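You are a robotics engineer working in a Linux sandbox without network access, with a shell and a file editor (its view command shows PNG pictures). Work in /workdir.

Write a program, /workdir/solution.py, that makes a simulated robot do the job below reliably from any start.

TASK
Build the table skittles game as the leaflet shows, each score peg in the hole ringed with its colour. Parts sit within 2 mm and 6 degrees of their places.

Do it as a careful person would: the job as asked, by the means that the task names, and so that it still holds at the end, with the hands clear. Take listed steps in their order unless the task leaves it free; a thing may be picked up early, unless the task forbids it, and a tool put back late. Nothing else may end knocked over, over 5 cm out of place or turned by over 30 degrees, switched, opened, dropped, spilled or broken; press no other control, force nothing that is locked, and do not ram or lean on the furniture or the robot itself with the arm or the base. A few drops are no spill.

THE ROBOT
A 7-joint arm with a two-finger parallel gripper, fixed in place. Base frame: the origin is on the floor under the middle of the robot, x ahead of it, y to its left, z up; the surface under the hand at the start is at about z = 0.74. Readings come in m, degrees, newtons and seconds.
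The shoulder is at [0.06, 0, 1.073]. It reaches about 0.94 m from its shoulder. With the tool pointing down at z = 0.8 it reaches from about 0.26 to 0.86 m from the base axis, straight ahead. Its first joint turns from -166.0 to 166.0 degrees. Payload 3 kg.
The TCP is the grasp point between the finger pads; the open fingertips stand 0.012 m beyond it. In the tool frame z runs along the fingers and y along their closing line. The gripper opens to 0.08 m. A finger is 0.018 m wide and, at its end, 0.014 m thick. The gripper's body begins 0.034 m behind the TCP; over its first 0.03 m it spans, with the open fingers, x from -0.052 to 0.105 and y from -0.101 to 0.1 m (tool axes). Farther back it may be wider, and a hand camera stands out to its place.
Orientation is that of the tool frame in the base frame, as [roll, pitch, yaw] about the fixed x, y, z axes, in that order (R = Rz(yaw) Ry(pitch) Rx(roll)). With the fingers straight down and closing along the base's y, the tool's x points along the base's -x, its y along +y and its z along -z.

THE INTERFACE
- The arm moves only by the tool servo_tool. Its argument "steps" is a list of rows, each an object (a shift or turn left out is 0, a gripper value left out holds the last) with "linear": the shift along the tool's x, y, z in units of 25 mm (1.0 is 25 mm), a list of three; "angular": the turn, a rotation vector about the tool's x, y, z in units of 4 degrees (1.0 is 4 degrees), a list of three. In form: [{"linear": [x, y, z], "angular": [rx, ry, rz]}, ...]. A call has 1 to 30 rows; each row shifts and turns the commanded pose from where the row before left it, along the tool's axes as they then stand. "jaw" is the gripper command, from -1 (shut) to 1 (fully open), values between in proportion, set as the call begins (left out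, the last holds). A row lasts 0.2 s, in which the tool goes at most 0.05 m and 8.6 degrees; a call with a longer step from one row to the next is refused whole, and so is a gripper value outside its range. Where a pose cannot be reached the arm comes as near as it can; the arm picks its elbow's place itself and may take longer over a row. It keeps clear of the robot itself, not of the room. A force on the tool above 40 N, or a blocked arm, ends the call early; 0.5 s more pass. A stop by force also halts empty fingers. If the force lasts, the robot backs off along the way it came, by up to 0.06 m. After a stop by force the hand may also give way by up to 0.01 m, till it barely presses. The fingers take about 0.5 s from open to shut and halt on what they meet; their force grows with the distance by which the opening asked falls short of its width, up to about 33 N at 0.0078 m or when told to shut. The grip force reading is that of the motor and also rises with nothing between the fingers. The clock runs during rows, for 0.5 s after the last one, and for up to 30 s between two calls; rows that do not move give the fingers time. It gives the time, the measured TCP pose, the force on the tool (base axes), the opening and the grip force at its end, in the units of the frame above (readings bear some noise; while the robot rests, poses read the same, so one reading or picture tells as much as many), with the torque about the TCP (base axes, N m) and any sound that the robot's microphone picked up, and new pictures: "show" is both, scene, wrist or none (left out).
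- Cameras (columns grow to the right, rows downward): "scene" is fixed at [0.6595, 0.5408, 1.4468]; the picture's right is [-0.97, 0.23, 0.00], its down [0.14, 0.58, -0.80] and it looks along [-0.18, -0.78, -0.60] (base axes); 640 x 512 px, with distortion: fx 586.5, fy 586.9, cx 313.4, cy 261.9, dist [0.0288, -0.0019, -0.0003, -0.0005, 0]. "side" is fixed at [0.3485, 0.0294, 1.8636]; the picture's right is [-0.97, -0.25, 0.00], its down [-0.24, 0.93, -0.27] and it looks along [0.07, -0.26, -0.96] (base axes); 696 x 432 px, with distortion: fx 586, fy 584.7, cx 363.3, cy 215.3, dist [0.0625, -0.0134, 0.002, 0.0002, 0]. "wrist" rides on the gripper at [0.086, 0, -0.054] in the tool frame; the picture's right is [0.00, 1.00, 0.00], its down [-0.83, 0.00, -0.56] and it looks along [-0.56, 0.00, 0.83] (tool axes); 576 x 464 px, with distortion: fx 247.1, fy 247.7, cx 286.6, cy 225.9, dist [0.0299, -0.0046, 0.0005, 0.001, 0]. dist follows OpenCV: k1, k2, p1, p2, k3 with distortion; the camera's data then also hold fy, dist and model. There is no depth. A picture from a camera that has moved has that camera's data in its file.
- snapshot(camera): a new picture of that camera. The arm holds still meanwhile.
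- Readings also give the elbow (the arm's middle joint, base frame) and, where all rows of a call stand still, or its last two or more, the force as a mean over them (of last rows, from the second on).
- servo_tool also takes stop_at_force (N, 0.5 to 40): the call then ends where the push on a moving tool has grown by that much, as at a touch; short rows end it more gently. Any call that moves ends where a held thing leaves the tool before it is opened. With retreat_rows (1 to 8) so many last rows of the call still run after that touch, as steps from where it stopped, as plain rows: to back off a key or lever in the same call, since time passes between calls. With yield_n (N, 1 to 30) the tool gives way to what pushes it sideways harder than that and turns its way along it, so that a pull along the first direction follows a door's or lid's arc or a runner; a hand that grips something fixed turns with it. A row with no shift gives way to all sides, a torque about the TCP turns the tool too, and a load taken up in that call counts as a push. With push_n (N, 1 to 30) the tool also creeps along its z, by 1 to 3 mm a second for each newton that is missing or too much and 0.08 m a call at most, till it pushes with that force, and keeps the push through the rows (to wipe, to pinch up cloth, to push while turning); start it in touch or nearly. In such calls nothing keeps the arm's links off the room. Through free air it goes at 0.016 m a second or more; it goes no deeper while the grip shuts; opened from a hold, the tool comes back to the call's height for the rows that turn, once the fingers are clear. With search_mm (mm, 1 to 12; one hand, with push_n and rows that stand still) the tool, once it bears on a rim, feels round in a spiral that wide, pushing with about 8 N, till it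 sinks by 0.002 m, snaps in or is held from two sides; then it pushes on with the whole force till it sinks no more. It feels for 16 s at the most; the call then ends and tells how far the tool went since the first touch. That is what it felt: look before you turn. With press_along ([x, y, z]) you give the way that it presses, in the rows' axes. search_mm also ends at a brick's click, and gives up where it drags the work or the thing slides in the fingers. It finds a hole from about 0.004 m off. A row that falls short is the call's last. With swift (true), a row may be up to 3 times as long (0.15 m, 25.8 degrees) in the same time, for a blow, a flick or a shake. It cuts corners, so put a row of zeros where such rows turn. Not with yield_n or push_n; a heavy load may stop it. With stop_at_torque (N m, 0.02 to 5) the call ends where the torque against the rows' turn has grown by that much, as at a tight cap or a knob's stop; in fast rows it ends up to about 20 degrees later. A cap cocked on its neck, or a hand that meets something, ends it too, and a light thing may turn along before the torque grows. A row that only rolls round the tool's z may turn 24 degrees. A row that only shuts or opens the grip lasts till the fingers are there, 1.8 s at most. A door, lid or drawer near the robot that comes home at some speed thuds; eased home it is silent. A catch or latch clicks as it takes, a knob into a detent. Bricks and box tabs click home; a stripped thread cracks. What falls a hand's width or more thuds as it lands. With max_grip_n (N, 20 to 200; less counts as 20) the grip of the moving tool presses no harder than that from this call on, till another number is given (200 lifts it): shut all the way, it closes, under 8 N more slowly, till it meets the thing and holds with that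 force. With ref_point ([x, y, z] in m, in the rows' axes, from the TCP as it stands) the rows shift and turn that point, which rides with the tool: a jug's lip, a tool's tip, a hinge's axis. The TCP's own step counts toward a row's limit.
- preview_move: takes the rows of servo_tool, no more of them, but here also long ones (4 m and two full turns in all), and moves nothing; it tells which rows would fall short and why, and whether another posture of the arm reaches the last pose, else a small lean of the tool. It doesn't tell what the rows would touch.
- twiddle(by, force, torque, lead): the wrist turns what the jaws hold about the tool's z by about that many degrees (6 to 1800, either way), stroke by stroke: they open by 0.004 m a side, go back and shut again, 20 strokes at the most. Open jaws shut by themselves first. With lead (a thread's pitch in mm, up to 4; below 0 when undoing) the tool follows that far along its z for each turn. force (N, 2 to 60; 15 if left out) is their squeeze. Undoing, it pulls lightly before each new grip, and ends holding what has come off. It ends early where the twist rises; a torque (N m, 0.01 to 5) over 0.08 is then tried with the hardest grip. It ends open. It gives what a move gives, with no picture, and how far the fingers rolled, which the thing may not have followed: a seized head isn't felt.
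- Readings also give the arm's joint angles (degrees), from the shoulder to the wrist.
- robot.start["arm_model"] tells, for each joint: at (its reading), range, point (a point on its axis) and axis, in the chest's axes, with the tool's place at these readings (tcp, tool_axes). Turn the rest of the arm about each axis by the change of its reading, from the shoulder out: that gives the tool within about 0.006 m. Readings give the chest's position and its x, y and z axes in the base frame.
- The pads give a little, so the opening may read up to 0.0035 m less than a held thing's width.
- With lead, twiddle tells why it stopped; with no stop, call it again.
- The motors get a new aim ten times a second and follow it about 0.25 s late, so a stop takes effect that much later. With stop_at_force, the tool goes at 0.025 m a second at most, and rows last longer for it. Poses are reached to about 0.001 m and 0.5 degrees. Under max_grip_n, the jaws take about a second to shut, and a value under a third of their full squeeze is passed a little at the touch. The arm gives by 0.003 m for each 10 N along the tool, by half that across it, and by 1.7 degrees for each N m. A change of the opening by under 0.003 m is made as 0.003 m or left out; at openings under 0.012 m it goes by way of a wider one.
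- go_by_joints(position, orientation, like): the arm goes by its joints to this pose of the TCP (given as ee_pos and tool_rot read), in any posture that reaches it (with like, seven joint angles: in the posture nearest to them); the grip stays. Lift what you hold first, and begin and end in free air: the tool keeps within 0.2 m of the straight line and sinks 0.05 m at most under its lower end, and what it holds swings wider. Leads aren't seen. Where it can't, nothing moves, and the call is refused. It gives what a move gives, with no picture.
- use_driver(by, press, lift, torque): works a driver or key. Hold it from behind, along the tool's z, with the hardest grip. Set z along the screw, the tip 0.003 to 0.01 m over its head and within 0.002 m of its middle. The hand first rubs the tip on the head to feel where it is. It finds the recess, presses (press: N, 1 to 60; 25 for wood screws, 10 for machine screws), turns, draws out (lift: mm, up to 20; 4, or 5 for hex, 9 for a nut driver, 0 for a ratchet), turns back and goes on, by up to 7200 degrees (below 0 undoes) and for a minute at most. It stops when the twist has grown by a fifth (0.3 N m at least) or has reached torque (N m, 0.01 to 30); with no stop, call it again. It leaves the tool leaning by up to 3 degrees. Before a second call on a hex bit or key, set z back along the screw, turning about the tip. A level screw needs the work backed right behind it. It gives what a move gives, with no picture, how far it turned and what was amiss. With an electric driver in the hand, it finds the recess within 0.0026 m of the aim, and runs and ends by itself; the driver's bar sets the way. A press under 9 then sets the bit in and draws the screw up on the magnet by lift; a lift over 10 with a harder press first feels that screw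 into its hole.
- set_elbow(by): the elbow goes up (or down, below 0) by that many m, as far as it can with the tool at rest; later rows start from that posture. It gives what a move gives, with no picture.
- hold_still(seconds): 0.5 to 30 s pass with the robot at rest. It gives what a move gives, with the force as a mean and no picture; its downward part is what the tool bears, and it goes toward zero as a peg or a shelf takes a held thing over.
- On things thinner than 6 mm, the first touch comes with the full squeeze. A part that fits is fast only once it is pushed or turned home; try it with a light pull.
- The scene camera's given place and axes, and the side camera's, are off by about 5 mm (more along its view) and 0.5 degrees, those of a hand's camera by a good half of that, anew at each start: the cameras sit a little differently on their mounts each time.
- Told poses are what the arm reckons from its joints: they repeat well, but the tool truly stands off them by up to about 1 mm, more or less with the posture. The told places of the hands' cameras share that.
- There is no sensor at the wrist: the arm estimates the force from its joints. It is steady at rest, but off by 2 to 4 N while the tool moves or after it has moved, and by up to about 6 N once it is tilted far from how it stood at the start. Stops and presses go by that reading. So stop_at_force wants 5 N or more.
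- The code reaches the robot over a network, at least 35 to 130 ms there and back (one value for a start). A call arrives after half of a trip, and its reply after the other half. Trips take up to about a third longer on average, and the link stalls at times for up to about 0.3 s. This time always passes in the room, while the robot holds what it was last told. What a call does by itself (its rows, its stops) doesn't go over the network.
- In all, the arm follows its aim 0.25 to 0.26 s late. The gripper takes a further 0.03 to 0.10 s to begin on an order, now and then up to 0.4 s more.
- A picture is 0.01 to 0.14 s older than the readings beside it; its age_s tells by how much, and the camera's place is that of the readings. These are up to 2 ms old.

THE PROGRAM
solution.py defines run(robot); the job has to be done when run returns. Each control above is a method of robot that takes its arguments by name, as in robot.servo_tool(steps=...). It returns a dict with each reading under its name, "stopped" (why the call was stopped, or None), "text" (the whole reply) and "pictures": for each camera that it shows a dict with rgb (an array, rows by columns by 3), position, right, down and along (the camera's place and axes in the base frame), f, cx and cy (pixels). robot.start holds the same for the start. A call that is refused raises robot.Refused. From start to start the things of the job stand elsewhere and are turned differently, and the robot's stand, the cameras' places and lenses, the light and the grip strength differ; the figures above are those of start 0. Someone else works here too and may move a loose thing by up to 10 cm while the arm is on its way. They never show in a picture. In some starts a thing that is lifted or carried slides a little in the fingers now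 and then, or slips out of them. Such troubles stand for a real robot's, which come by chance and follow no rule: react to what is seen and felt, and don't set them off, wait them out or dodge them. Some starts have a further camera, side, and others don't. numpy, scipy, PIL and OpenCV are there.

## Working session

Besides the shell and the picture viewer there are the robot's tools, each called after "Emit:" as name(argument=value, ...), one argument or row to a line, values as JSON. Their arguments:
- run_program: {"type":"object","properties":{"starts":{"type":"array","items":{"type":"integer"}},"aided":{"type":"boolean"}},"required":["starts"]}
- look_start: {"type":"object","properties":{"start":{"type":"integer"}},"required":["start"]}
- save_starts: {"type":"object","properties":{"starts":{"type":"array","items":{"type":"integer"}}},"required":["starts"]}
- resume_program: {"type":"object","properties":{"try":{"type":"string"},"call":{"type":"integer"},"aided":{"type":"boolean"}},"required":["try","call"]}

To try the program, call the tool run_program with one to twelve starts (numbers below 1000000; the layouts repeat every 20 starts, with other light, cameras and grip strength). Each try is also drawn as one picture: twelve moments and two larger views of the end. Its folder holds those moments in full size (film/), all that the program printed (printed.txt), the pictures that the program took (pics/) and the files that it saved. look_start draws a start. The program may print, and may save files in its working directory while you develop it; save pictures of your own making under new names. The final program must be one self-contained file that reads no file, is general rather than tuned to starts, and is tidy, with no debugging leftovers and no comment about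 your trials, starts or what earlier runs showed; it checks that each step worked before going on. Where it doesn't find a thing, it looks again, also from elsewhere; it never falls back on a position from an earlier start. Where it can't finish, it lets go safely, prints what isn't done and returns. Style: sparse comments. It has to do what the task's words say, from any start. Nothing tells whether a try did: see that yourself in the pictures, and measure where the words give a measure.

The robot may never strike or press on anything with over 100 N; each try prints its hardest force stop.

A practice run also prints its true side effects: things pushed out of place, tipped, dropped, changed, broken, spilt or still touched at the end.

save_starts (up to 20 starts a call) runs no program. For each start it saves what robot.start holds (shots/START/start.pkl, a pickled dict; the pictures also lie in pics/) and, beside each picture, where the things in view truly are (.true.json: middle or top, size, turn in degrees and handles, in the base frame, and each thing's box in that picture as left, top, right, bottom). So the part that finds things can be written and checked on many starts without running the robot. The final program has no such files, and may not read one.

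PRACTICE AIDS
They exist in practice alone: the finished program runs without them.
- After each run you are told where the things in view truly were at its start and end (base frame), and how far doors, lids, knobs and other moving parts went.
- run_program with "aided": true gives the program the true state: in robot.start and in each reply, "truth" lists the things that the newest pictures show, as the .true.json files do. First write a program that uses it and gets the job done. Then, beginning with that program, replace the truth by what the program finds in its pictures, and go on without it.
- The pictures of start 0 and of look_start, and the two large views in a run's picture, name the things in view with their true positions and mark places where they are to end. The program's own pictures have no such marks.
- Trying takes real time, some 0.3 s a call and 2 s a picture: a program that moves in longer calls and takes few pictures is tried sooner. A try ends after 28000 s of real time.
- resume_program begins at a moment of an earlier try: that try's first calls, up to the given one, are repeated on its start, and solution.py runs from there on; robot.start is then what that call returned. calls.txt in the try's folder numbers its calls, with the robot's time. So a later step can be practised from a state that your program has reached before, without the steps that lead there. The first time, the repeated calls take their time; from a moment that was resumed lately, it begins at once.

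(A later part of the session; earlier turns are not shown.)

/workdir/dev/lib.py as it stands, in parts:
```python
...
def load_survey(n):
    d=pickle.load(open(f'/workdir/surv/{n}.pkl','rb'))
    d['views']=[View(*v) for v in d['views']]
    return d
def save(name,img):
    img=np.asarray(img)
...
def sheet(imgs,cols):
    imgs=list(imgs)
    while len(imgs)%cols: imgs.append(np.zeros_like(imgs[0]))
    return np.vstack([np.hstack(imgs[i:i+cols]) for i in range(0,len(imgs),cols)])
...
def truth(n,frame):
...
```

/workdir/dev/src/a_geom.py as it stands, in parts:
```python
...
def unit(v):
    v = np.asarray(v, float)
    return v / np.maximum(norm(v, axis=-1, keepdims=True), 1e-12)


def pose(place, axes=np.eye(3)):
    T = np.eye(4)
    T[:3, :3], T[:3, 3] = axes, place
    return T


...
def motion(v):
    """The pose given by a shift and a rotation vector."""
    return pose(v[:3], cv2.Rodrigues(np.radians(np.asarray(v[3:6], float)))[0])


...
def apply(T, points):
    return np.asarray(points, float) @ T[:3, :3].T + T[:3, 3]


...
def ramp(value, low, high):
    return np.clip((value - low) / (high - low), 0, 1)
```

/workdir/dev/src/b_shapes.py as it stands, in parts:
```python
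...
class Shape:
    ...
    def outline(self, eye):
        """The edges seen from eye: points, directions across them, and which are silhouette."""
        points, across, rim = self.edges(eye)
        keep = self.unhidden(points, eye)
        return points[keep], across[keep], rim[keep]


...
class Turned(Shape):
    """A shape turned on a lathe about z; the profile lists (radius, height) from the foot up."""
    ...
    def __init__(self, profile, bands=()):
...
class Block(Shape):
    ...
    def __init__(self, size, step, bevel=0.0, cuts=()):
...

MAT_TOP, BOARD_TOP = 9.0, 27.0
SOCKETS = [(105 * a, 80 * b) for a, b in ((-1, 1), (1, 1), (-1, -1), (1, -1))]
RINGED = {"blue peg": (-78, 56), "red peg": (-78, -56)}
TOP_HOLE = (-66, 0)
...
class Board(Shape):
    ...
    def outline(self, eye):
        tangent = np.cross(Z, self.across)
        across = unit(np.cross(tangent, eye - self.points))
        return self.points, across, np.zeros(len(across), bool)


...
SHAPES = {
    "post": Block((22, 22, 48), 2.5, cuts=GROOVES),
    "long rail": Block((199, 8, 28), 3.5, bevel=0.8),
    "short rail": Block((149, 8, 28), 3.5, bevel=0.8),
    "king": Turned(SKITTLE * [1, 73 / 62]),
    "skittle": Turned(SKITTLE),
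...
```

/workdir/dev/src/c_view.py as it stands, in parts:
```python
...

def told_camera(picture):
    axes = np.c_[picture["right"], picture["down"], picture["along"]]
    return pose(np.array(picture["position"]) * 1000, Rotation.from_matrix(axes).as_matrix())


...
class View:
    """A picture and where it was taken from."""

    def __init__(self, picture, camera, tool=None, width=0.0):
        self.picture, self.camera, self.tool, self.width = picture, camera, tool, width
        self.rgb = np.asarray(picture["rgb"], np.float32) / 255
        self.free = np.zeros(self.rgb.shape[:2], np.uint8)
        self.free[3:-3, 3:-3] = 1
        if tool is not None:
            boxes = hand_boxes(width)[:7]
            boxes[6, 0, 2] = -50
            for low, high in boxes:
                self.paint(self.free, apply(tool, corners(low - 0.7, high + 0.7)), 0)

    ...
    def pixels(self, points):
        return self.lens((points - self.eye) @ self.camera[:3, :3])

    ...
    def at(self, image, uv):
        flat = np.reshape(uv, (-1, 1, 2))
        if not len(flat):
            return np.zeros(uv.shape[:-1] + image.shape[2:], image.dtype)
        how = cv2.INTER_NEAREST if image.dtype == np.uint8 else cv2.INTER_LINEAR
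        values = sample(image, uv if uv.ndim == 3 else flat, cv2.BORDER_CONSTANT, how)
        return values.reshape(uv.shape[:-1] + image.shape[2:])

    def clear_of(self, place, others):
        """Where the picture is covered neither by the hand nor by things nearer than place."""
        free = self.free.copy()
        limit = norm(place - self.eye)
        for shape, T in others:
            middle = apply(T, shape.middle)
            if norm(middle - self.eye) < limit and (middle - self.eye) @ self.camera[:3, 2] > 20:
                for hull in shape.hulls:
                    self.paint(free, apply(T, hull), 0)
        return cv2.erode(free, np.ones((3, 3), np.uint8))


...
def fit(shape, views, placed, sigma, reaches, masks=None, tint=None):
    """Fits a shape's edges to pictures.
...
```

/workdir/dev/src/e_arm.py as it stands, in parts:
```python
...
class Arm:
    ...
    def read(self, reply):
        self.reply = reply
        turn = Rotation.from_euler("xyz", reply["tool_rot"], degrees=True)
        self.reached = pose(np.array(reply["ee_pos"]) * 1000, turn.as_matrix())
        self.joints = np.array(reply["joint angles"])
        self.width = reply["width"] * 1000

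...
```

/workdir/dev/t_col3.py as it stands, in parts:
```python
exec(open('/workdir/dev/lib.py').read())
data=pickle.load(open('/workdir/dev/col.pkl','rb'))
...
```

```bash
cd /workdir && python3 - <<'EOF'
import re
p='dev/src/c_view.py';s=open(p).read()
s=s.replace('''def told_camera(picture):''','''# Light, hue and warmth of each material as against the mat, from shade to full light.
COLOURS = {
    "mat": [(-1.5, 0.01, 0.02), (0.3, 0, -0.01)],
    "table": [(-0.3, 0.1, 0.33), (0.3, 0.085, 0.23), (0.55, 0.07, 0.15), (1, 0.06, 0.12)],
    "board": [(-0.4, -0.04, 0.46), (0.45, -0.03, 0.3), (0.65, -0.015, 0.22), (1, -0.01, 0.19)],
    "beech": [(-0.5, 0.01, 0.66), (0.4, -0.01, 0.46), (0.8, -0.01, 0.34)],
    "post": [(-2.4, 0.3, 0.84), (-1.1, 0.17, 0.77), (-0.1, 0.15, 0.53), (0.15, 0.15, 0.48)],
    "rail": [(-0.95, 0.2, 0.97), (-0.45, 0.16, 0.92), (0.2, 0.1, 0.71), (0.65, 0.06, 0.56)],
    "ivory": [(-0.4, 0.012, 0.37), (0.3, 0.01, 0.31), (0.6, 0.012, 0.19), (1, 0.02, 0.14)],
    "king": [(-1.7, 0.8, 1.52), (-0.8, 0.62, 1.45), (-0.2, 0.56, 1.17), (0.25, 0.46, 0.88)],
    "red": [(-1.2, 1.32, 1.75), (-0.7, 1.24, 1.59), (0.2, 0.72, 0.78)],
    "blue": [(-1.1, 0.17, -1.2), (-0.35, 0.17, -1.12), (0.25, 0.11, -0.82)],
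    "green": [(-1.2, -0.74, -0.23), (0.3, -0.45, -0.11)],
}


def told_camera(picture):''')
s=s.replace('''    def __init__(self, picture, camera, tool=None, width=0.0):
''','''    def __init__(self, picture, camera, tool=None, width=0.0, grey=None):
        self.grey, self.colours = grey, None
''')
s=s.replace('''    def clear_of(self''','''    def mat_colour(self):
        """The mat's colour in this picture, or None where too little of it shows."""
        x, y = np.meshgrid(np.arange(MAT[0][0] + 9, MAT[1][0], 9), np.arange(MAT[0][1] + 9, MAT[1][1], 9))
        points = np.stack([x, y, np.full_like(x, MAT_TOP)], -1).astype(float)
        uv = self.pixels(points)
        rgb = self.at(self.rgb, uv)[(self.at(self.free, uv) > 0) & ((abs(x) > 135) | (y < -110))]
        rgb = rgb[rgb[:, 0] < rgb[:, 1] * 1.1]
        return np.median(rgb, 0) if len(rgb) > 60 else None

    def likeness(self, tint):
        """For each pixel, how surely it shows this material."""
        if self.colours is None:
            smooth = cv2.GaussianBlur(self.rgb, (0, 0), 0.8)
            mat, grey = self.mat_colour(), self.grey
            if mat is not None:
                grey = grey * np.clip(mat[1] / grey[1], 0.7, 1.4)
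            r, g, b = np.log((smooth + 0.03) / np.float32(grey + 0.03)).transpose(2, 0, 1)
            light, hue, warmth = (r + g + b) / 3, r - 2 * g + b, r - b
            step = np.clip((light + 3) * 50, 0, 249).astype(np.uint8)
            level = np.arange(256) / 50 - 3
            blown = ramp(smooth.max(-1), 0.95, 1) * 0.06
            self.colours = {}
            for name, knots in COLOURS.items():
                lights, hues, warmths = np.array(knots).T
                h, w = np.interp(level, lights, hues), np.interp(level, lights, warmths)
                beyond = (level - np.clip(level, lights[0], lights[-1])) / 0.15
                loose = 0.018 + 0.1 * abs(h) + 0.02 * abs(w) + 0.03 * np.maximum(-level - 0.5, 0)
                h, w, beyond, loose, wide = (cv2.LUT(step, np.float32(v)) for v in
                                             (h, w, beyond, loose, 0.05 + 0.08 * abs(w)))
                miss = ((hue - h) / (loose + blown)) ** 2 + ((warmth - w) / (wide + blown * 2)) ** 2
                self.colours[name] = ((1 + (miss + beyond ** 2) / 8) ** -5).astype(np.float16)
        if tint + "?" not in self.colours:
            own = np.float32(self.colours[tint])
            rivals = [self.colours[n] for n in COLOURS if n != tint and {n, tint} != {"ivory", "board"}]
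            self.colours[tint + "?"] = own / (own + np.float32(np.max(rivals, 0)) + 0.003)
        return self.colours[tint + "?"]

    def clear_of(self''')
open(p,'w').write(s)
p='dev/src/b_shapes.py';s=open(p).read()
s=s.replace('''MAT_TOP, BOARD_TOP = 9.0, 27.0
''','''MAT_TOP, BOARD_TOP = 9.0, 27.0
MAT = (-403, -181, 0), (389, 121, MAT_TOP)
''')
open(p,'w').write(s)
s=open('dev/lib.py').read()
s=s.replace('''    return d
def save''','''    grey=np.median([c for c in (v.mat_colour() for v in d['views']) if c is not None],0)
    for v in d['views']: v.grey=grey
    return d
def save''')
open('dev/lib.py','w').write(s)
EOF
cat > dev/t_like.py <<'EOF'
exec(open('/workdir/dev/lib.py').read())
cols=dict(post=(.5,.25,.1),rail=(1,.5,0),ivory=(1,1,1),beech=(1,1,0),king=(1,0,0),red=(1,0,1),blue=(0,.3,1),green=(0,.6,0))
ims=[]
for a in sys.argv[1:]:
    n,i=map(int,a.split(':'));v=load_survey(n)['views'][i]
    t=time.time();o=sum(v.likeness(k)[...,None]*np.array(c) for k,c in cols.items());print(time.time()-t)
    ims+=[v.rgb[:400],o[:400]]
save('s',sheet(ims,4))
EOF
python3 dev/t_like.py 11:7 13:9 8:10 6:6 3:14 19:10
```

```text
0.1666097640991211
0.1631913185119629
0.1576862335205078
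0.15664219856262207
0.162369966506958
0.15661907196044922
```

View /workdir/v/s.png

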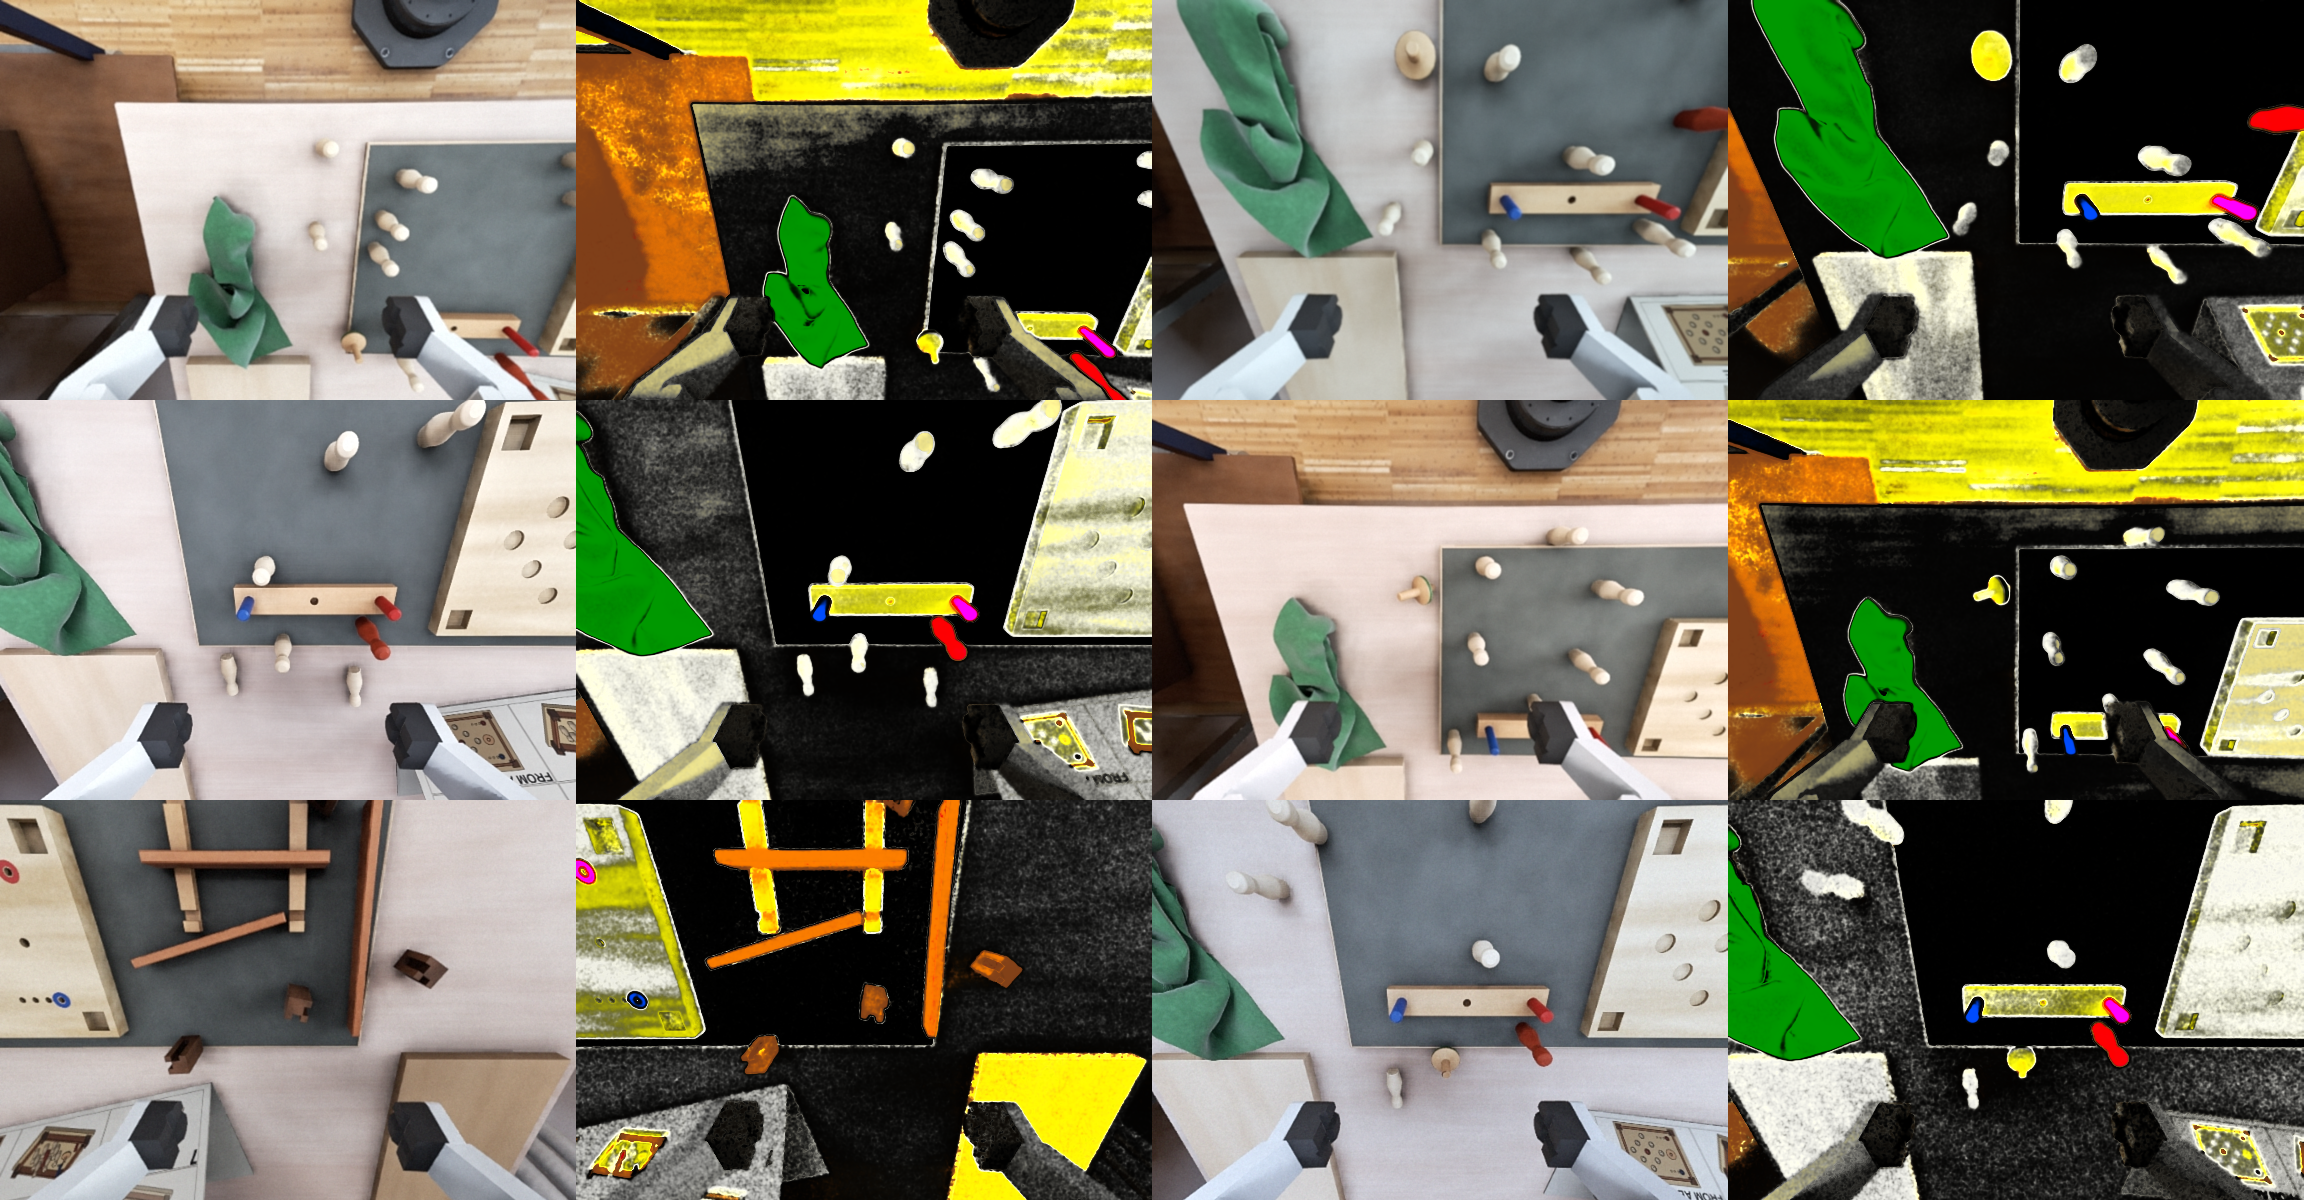

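```bash
cd /workdir && cat >> dev/lib.py <<'EOF'
def crop(v,items,centre,half=60,zoom=5,mark=True):
    c=v.pixels(np.array(centre,float));M=np.array([[zoom,0,(half-c[0])*zoom],[0,zoom,(half-c[1])*zoom]],float)
    im=cv2.warpAffine((v.rgb*255).astype(np.uint8),M,(2*half*zoom,)*2,flags=cv2.INTER_CUBIC)
    if mark:
      for S,T in items:
        p,a,r=S.outline(apply(inv(T),v.eye))
        for u,k in zip(v.pixels(apply(T,p))@M[:,:2].T+M[:,2],r):
            if abs(u).max()<5000: cv2.circle(im,(int(u[0]*8),int(u[1]*8)),10,(0,255,0) if k else (0,255,255),-1,cv2.LINE_AA,3)
    return im
EOF
cat > dev/t_prof.py <<'EOF'
exec(open('/workdir/dev/lib.py').read())
mount=motion([85.253,-1.857,-54.8,-27.194,-26.958,86.941]);frame=motion([414,-272,740,0,0,-135])
def lv(run,i):
    name,r,p=LOG[run][i]
    tool=inv(frame)@pose(np.array(r['ee_pos'])*1000,Rotation.from_euler('xyz',r['tool_rot'],degrees=True).as_matrix())
    return View(p,tool@mount,tool,r['width']*1000,np.array([.39,.4,.4]))
LOG={k:pickle.load(open(f'/workdir/runs/00{k}_start0/log.pkl','rb')) for k in (4,6)}
d=load_survey(0)
def go(kind,tint,xyz,vs):
    S=SHAPES[kind];T=pose(xyz)
    x,met,c=fit(S,vs+[v for v in d['views'] if norm(v.eye-xyz)<360],lambda x,v:inv(v.camera)@T@pose(np.r_[x,0]),[5,5],(8,5,3,2,2),tint=tint)
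    T=T@pose(np.r_[x,0]);print(kind,T[:3,3],met)
    return [crop(v,[(S,T)],apply(T,S.middle),half=64,zoom=5) for v in vs],T
if __name__=='__main__':
    tr=truth(0,frame)
    for t in tr[8:]: print(t)
    ims=go('king','king',np.array([174,-119,9.]),[lv(6,6),lv(6,7)])[0]+go('top','beech',np.array([282,15,9.]),[lv(6,9),lv(6,10),lv(4,21)])[0]+go('red peg','red',np.array([186,62,11.]),[lv(6,11),lv(6,12)])[0]
    ims+=go('skittle','ivory',np.array([204,-18,9.]),[lv(6,8)])[0]
    save('s',sheet(ims,3))
EOF
python3 dev/t_prof.py
```

```text
{'kind': 'skittle', 'c': array([ 217.79, -147.08,   40.  ]), 'yaw': np.float64(-28.0), 'tilt': 0}
{'kind': 'skittle', 'c': array([204.35, -17.68,  40.  ]), 'yaw': np.float64(201.0), 'tilt': 0}
{'kind': 'skittle', 'c': array([433.46,  17.68,  31.  ]), 'yaw': np.float64(242.0), 'tilt': 0}
{'kind': 'skittle', 'c': array([ 441.23, -128.69,   31.  ]), 'yaw': np.float64(315.0), 'tilt': 0}
{'kind': 'king', 'c': array([ 173.95, -118.79,   46.  ]), 'yaw': np.float64(202.0), 'tilt': 0}
{'kind': 'skittle', 'c': array([424.26,  86.27,  31.  ]), 'yaw': np.float64(26.0), 'tilt': 0}
{'kind': 'skittle', 'c': array([236.88, -84.15,  40.  ]), 'yaw': np.float64(165.0), 'tilt': 0}
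king [ 174.22 -118.87    9.  ] [0.77 0.94 0.86 0.92 0.86 0.   0.   0.  ]
top [282.06  10.52   9.  ] [0.54 0.63 0.68 0.81 0.4  0.85 0.77 0.8 ]
red peg [190.01  60.14  11.  ] [0.07 0.   0.54 0.69 0.65 0.74]
skittle [204.2  -17.61   9.  ] [0.97 0.9  0.93 0.78 0.81 0.6  0.8 ]
```

View /workdir/v/s.png

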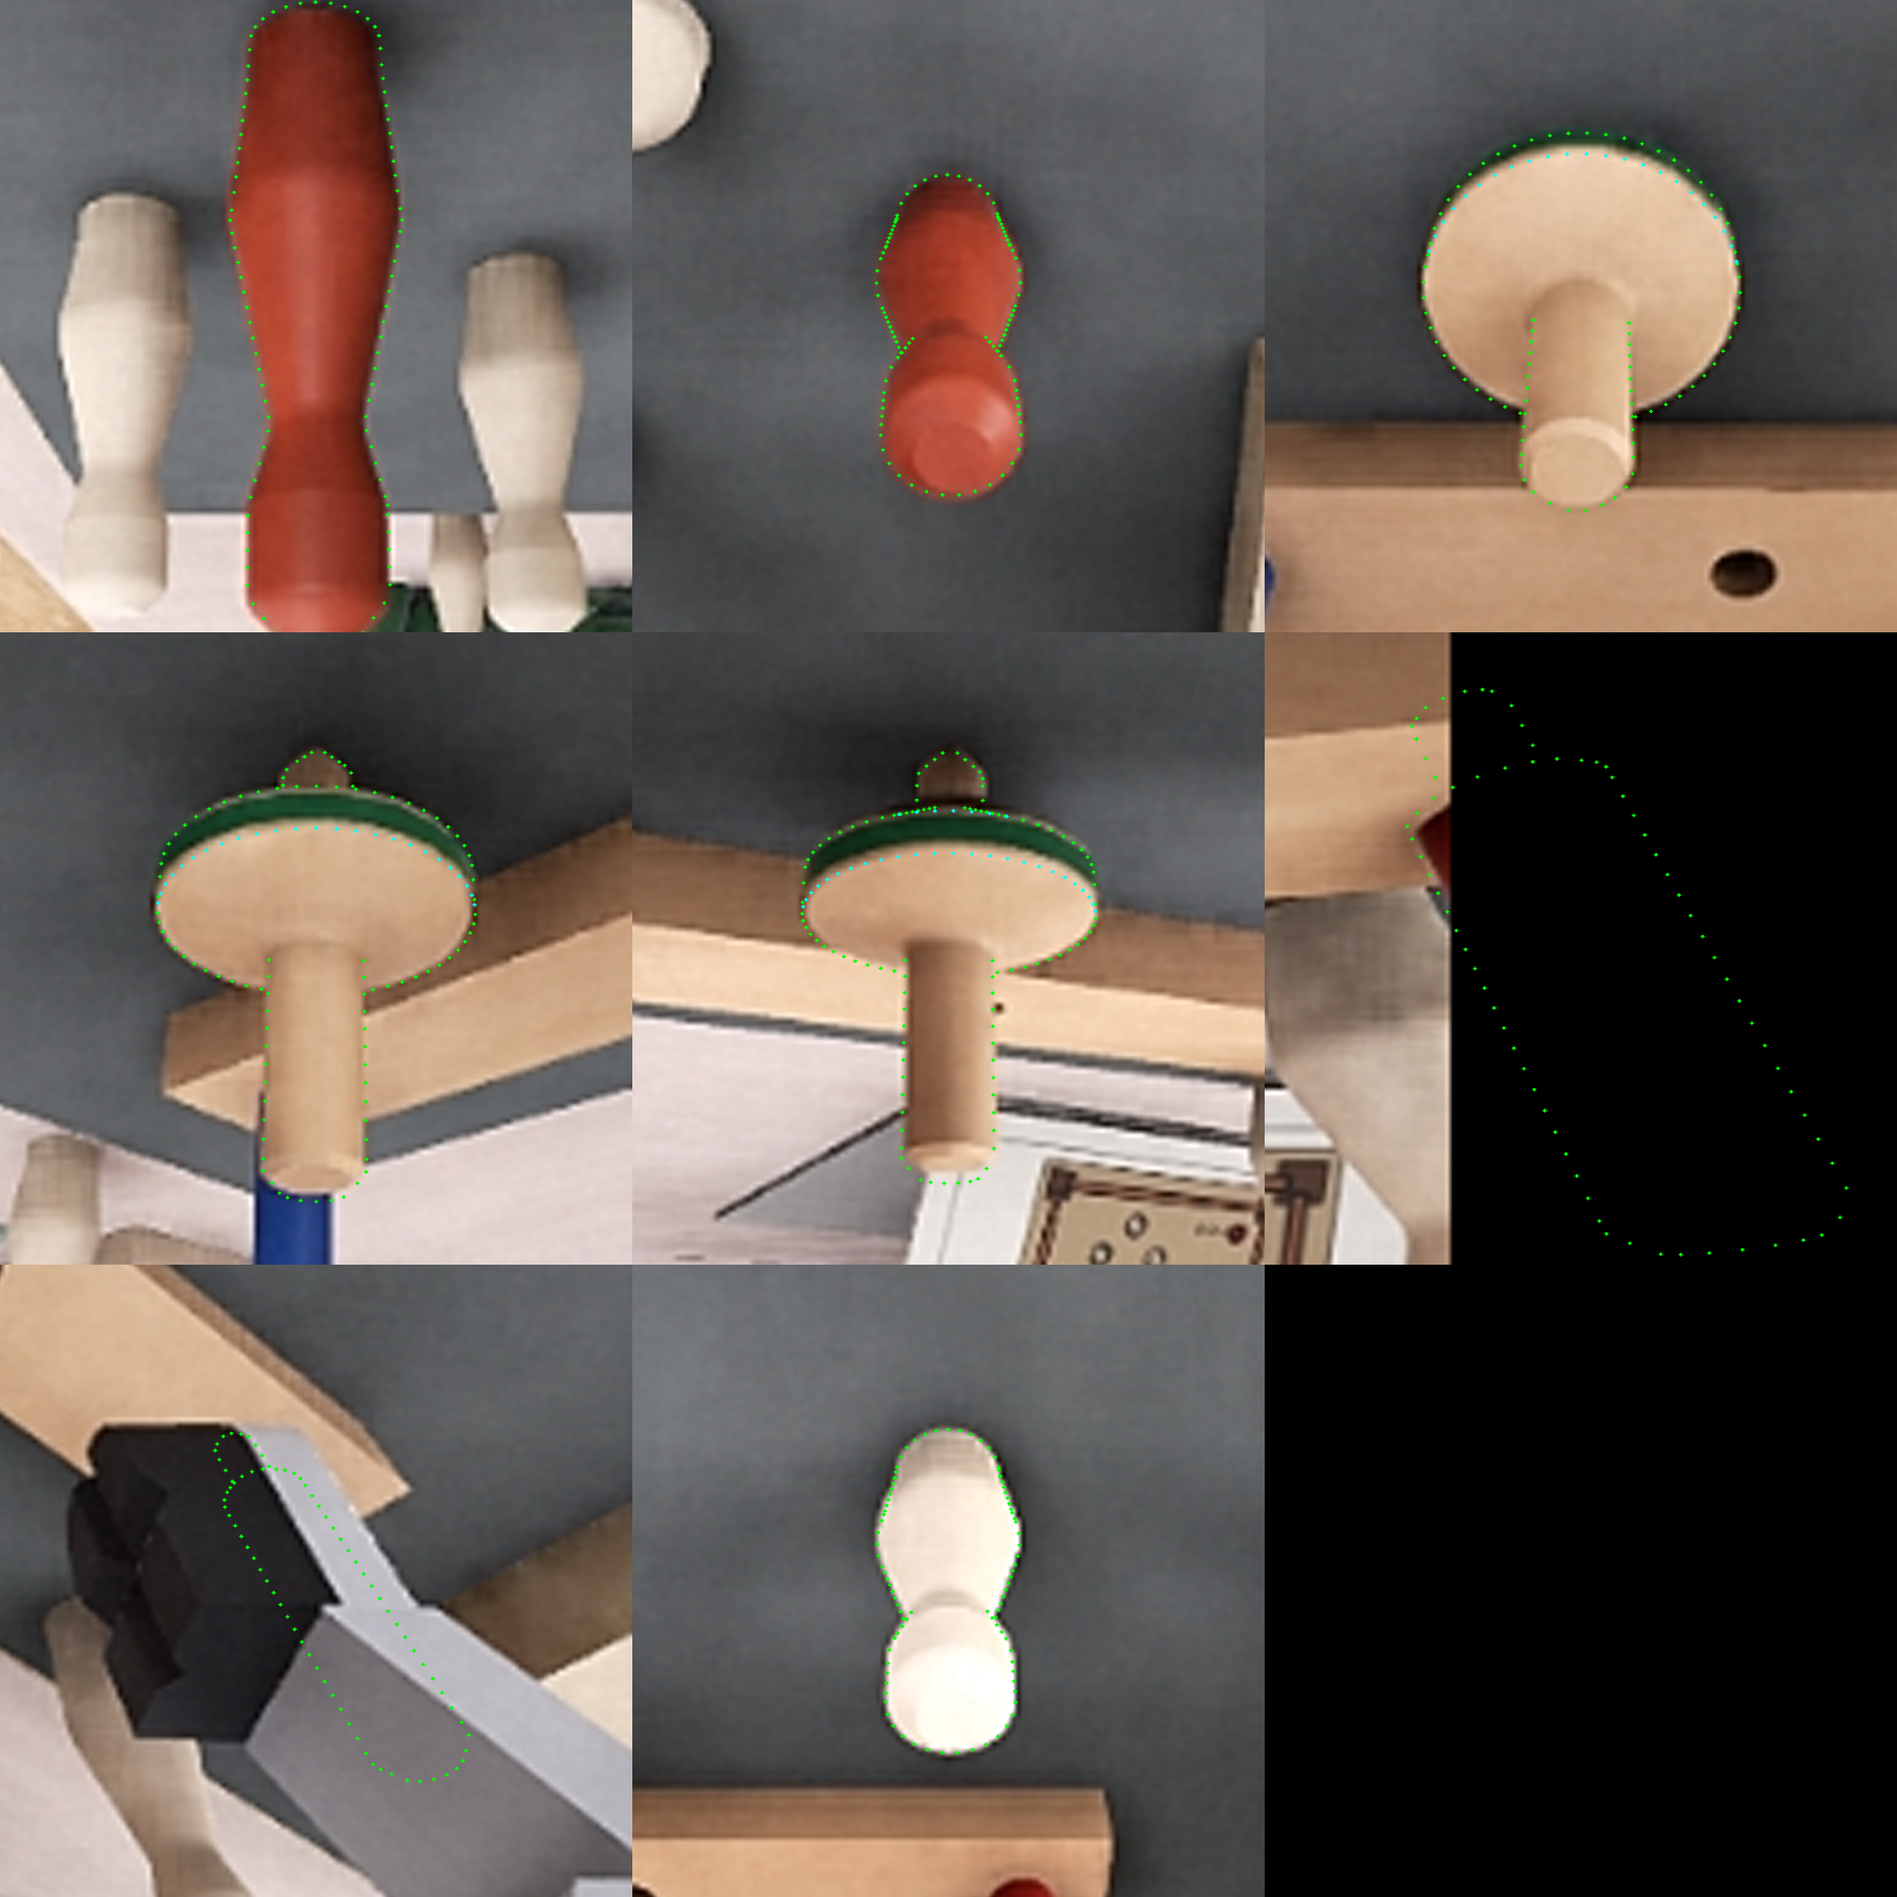

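```bash
cd /workdir && cat > dev/t_prof2.py <<'EOF'
__name__='x'
exec(open('/workdir/dev/t_prof.py').read())
from scipy.optimize import minimize
def score(S,T,vs):
    tot=0
    for v in vs:
        p,a,r=S.outline(apply(inv(T),v.eye));uv=v.pixels(apply(T,p));ok=v.at(v.free,uv)>0
        e=apply(inv(T),v.eye);t=unit(np.cross(p-e,a));al=v.pixels(apply(T,p+.05*t))-uv;n=unit(al[:,::-1]*[1,-1])
        g=np.stack([ndimage.map_coordinates(c,(uv+n*.6)[:,::-1].T,order=3,prefilter=False)-ndimage.map_coordinates(c,(uv-n*.6)[:,::-1].T,order=3,prefilter=False) for c in v.rgb.transpose(2,0,1)],-1)
        g=g+(g-g.mean(-1,keepdims=True))
        tot+=np.sqrt(norm(g,axis=1)[ok]+.01).mean()
    return tot
def opt(make,x0,objs):
    k=len(x0);x=np.r_[x0,np.ravel([o[0][:2] for o in objs])].astype(float)
    def f(x):
        S=make(*x[:k]);return sum(score(S,pose(np.r_[x[k+2*i:k+2*i+2],o[0][2]]),o[1]) for i,o in enumerate(objs))
    best=f(x)
    for st in (.8,.5,.3,.3,.15,.15,.08):
        for i in range(len(x)):
            for s in (st,-st):
                while True:
                    y=x.copy();y[i]+=s;v=f(y)
                    if v>best: best,x=v,y
                    else: break
    print(x,best);S=make(*x[:k])
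    return [crop(v,[(S,pose(np.r_[x[k+2*i:k+2*i+2],o[0][2]]))],np.r_[x[k+2*i:k+2*i+2],o[0][2]]+S.middle,half=70,zoom=4) for i,o in enumerate(objs) for v in o[1]]
ims=[]
mk=lambda c,a,b,rb,n,rn,h,rh,g,H,rt:Turned([(8-c,0),(8,c),(8,a),(rb,b),(rn,n),(rh,h),(rh,g),(rt,H)])
ims+=opt(mk,[.7,5,24.7,10,49.5,5.2,59,7.5,68.3,73,4],[((174.2,-118.9,9),[lv(6,6),lv(6,7)])])
ims+=opt(mk,[.7,4,21,10,42,5.2,50,7.5,58,62,4],[((204.2,-17.6,9),[lv(6,6),lv(6,8)]),((236.9,-84.2,9),[lv(6,6),lv(4,20)])])
mt=lambda a,b,c,d,e,rs,H,ch,R:Turned([(0.6,0),(4,a),(4,b),(R,c),(R,d),(rs,e),(rs,H-ch),(rs-ch,H)],bands=(d,))
ims+=opt(mt,[4,10,17,22,27,5,52,1,17],[((282,10.8,9),[lv(6,9),lv(6,10),lv(4,21)])])
mp=lambda r,H,ch,b,c2:Turned([(r-c2,b),(r,b+c2),(r,H-ch),(r-ch,H)])
T=go('blue peg','blue',np.array([329,62,11.]),[lv(6,11),lv(6,12)])[1]
ims+=opt(mp,[6,55,1.5,12,.5],[((*T[:2,3],9),[lv(6,11),lv(6,12)])])
save('s',sheet(ims,4))
EOF
time python3 dev/t_prof2.py
```

```text
[   1.42    4.35   24.05   10.     49.3     5.2    60.      7.5    69.17   73.15    4.    174.05 -118.97] 1.0703354
[ -0.07   3.92  20.38  10.15  41.15   5.2   49.8    7.5   58.38  62.     4.   204.2  -17.9  237.77 -83.9 ] 2.5037308
[  3.65  11.54  18.9   22.45  27.53   5.    52.37   1.57  17.   282.07  10.07] 1.5814526
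blue peg [329.94  60.73  11.  ] [0.51 0.57 0.39 0.66 0.57 0.6 ]
[  5.92  55.15   2.37  14.06  -0.3  330.02  60.12] 1.3021846
real	0m3.212s
user	0m3.370s
sys	0m0.081s
```

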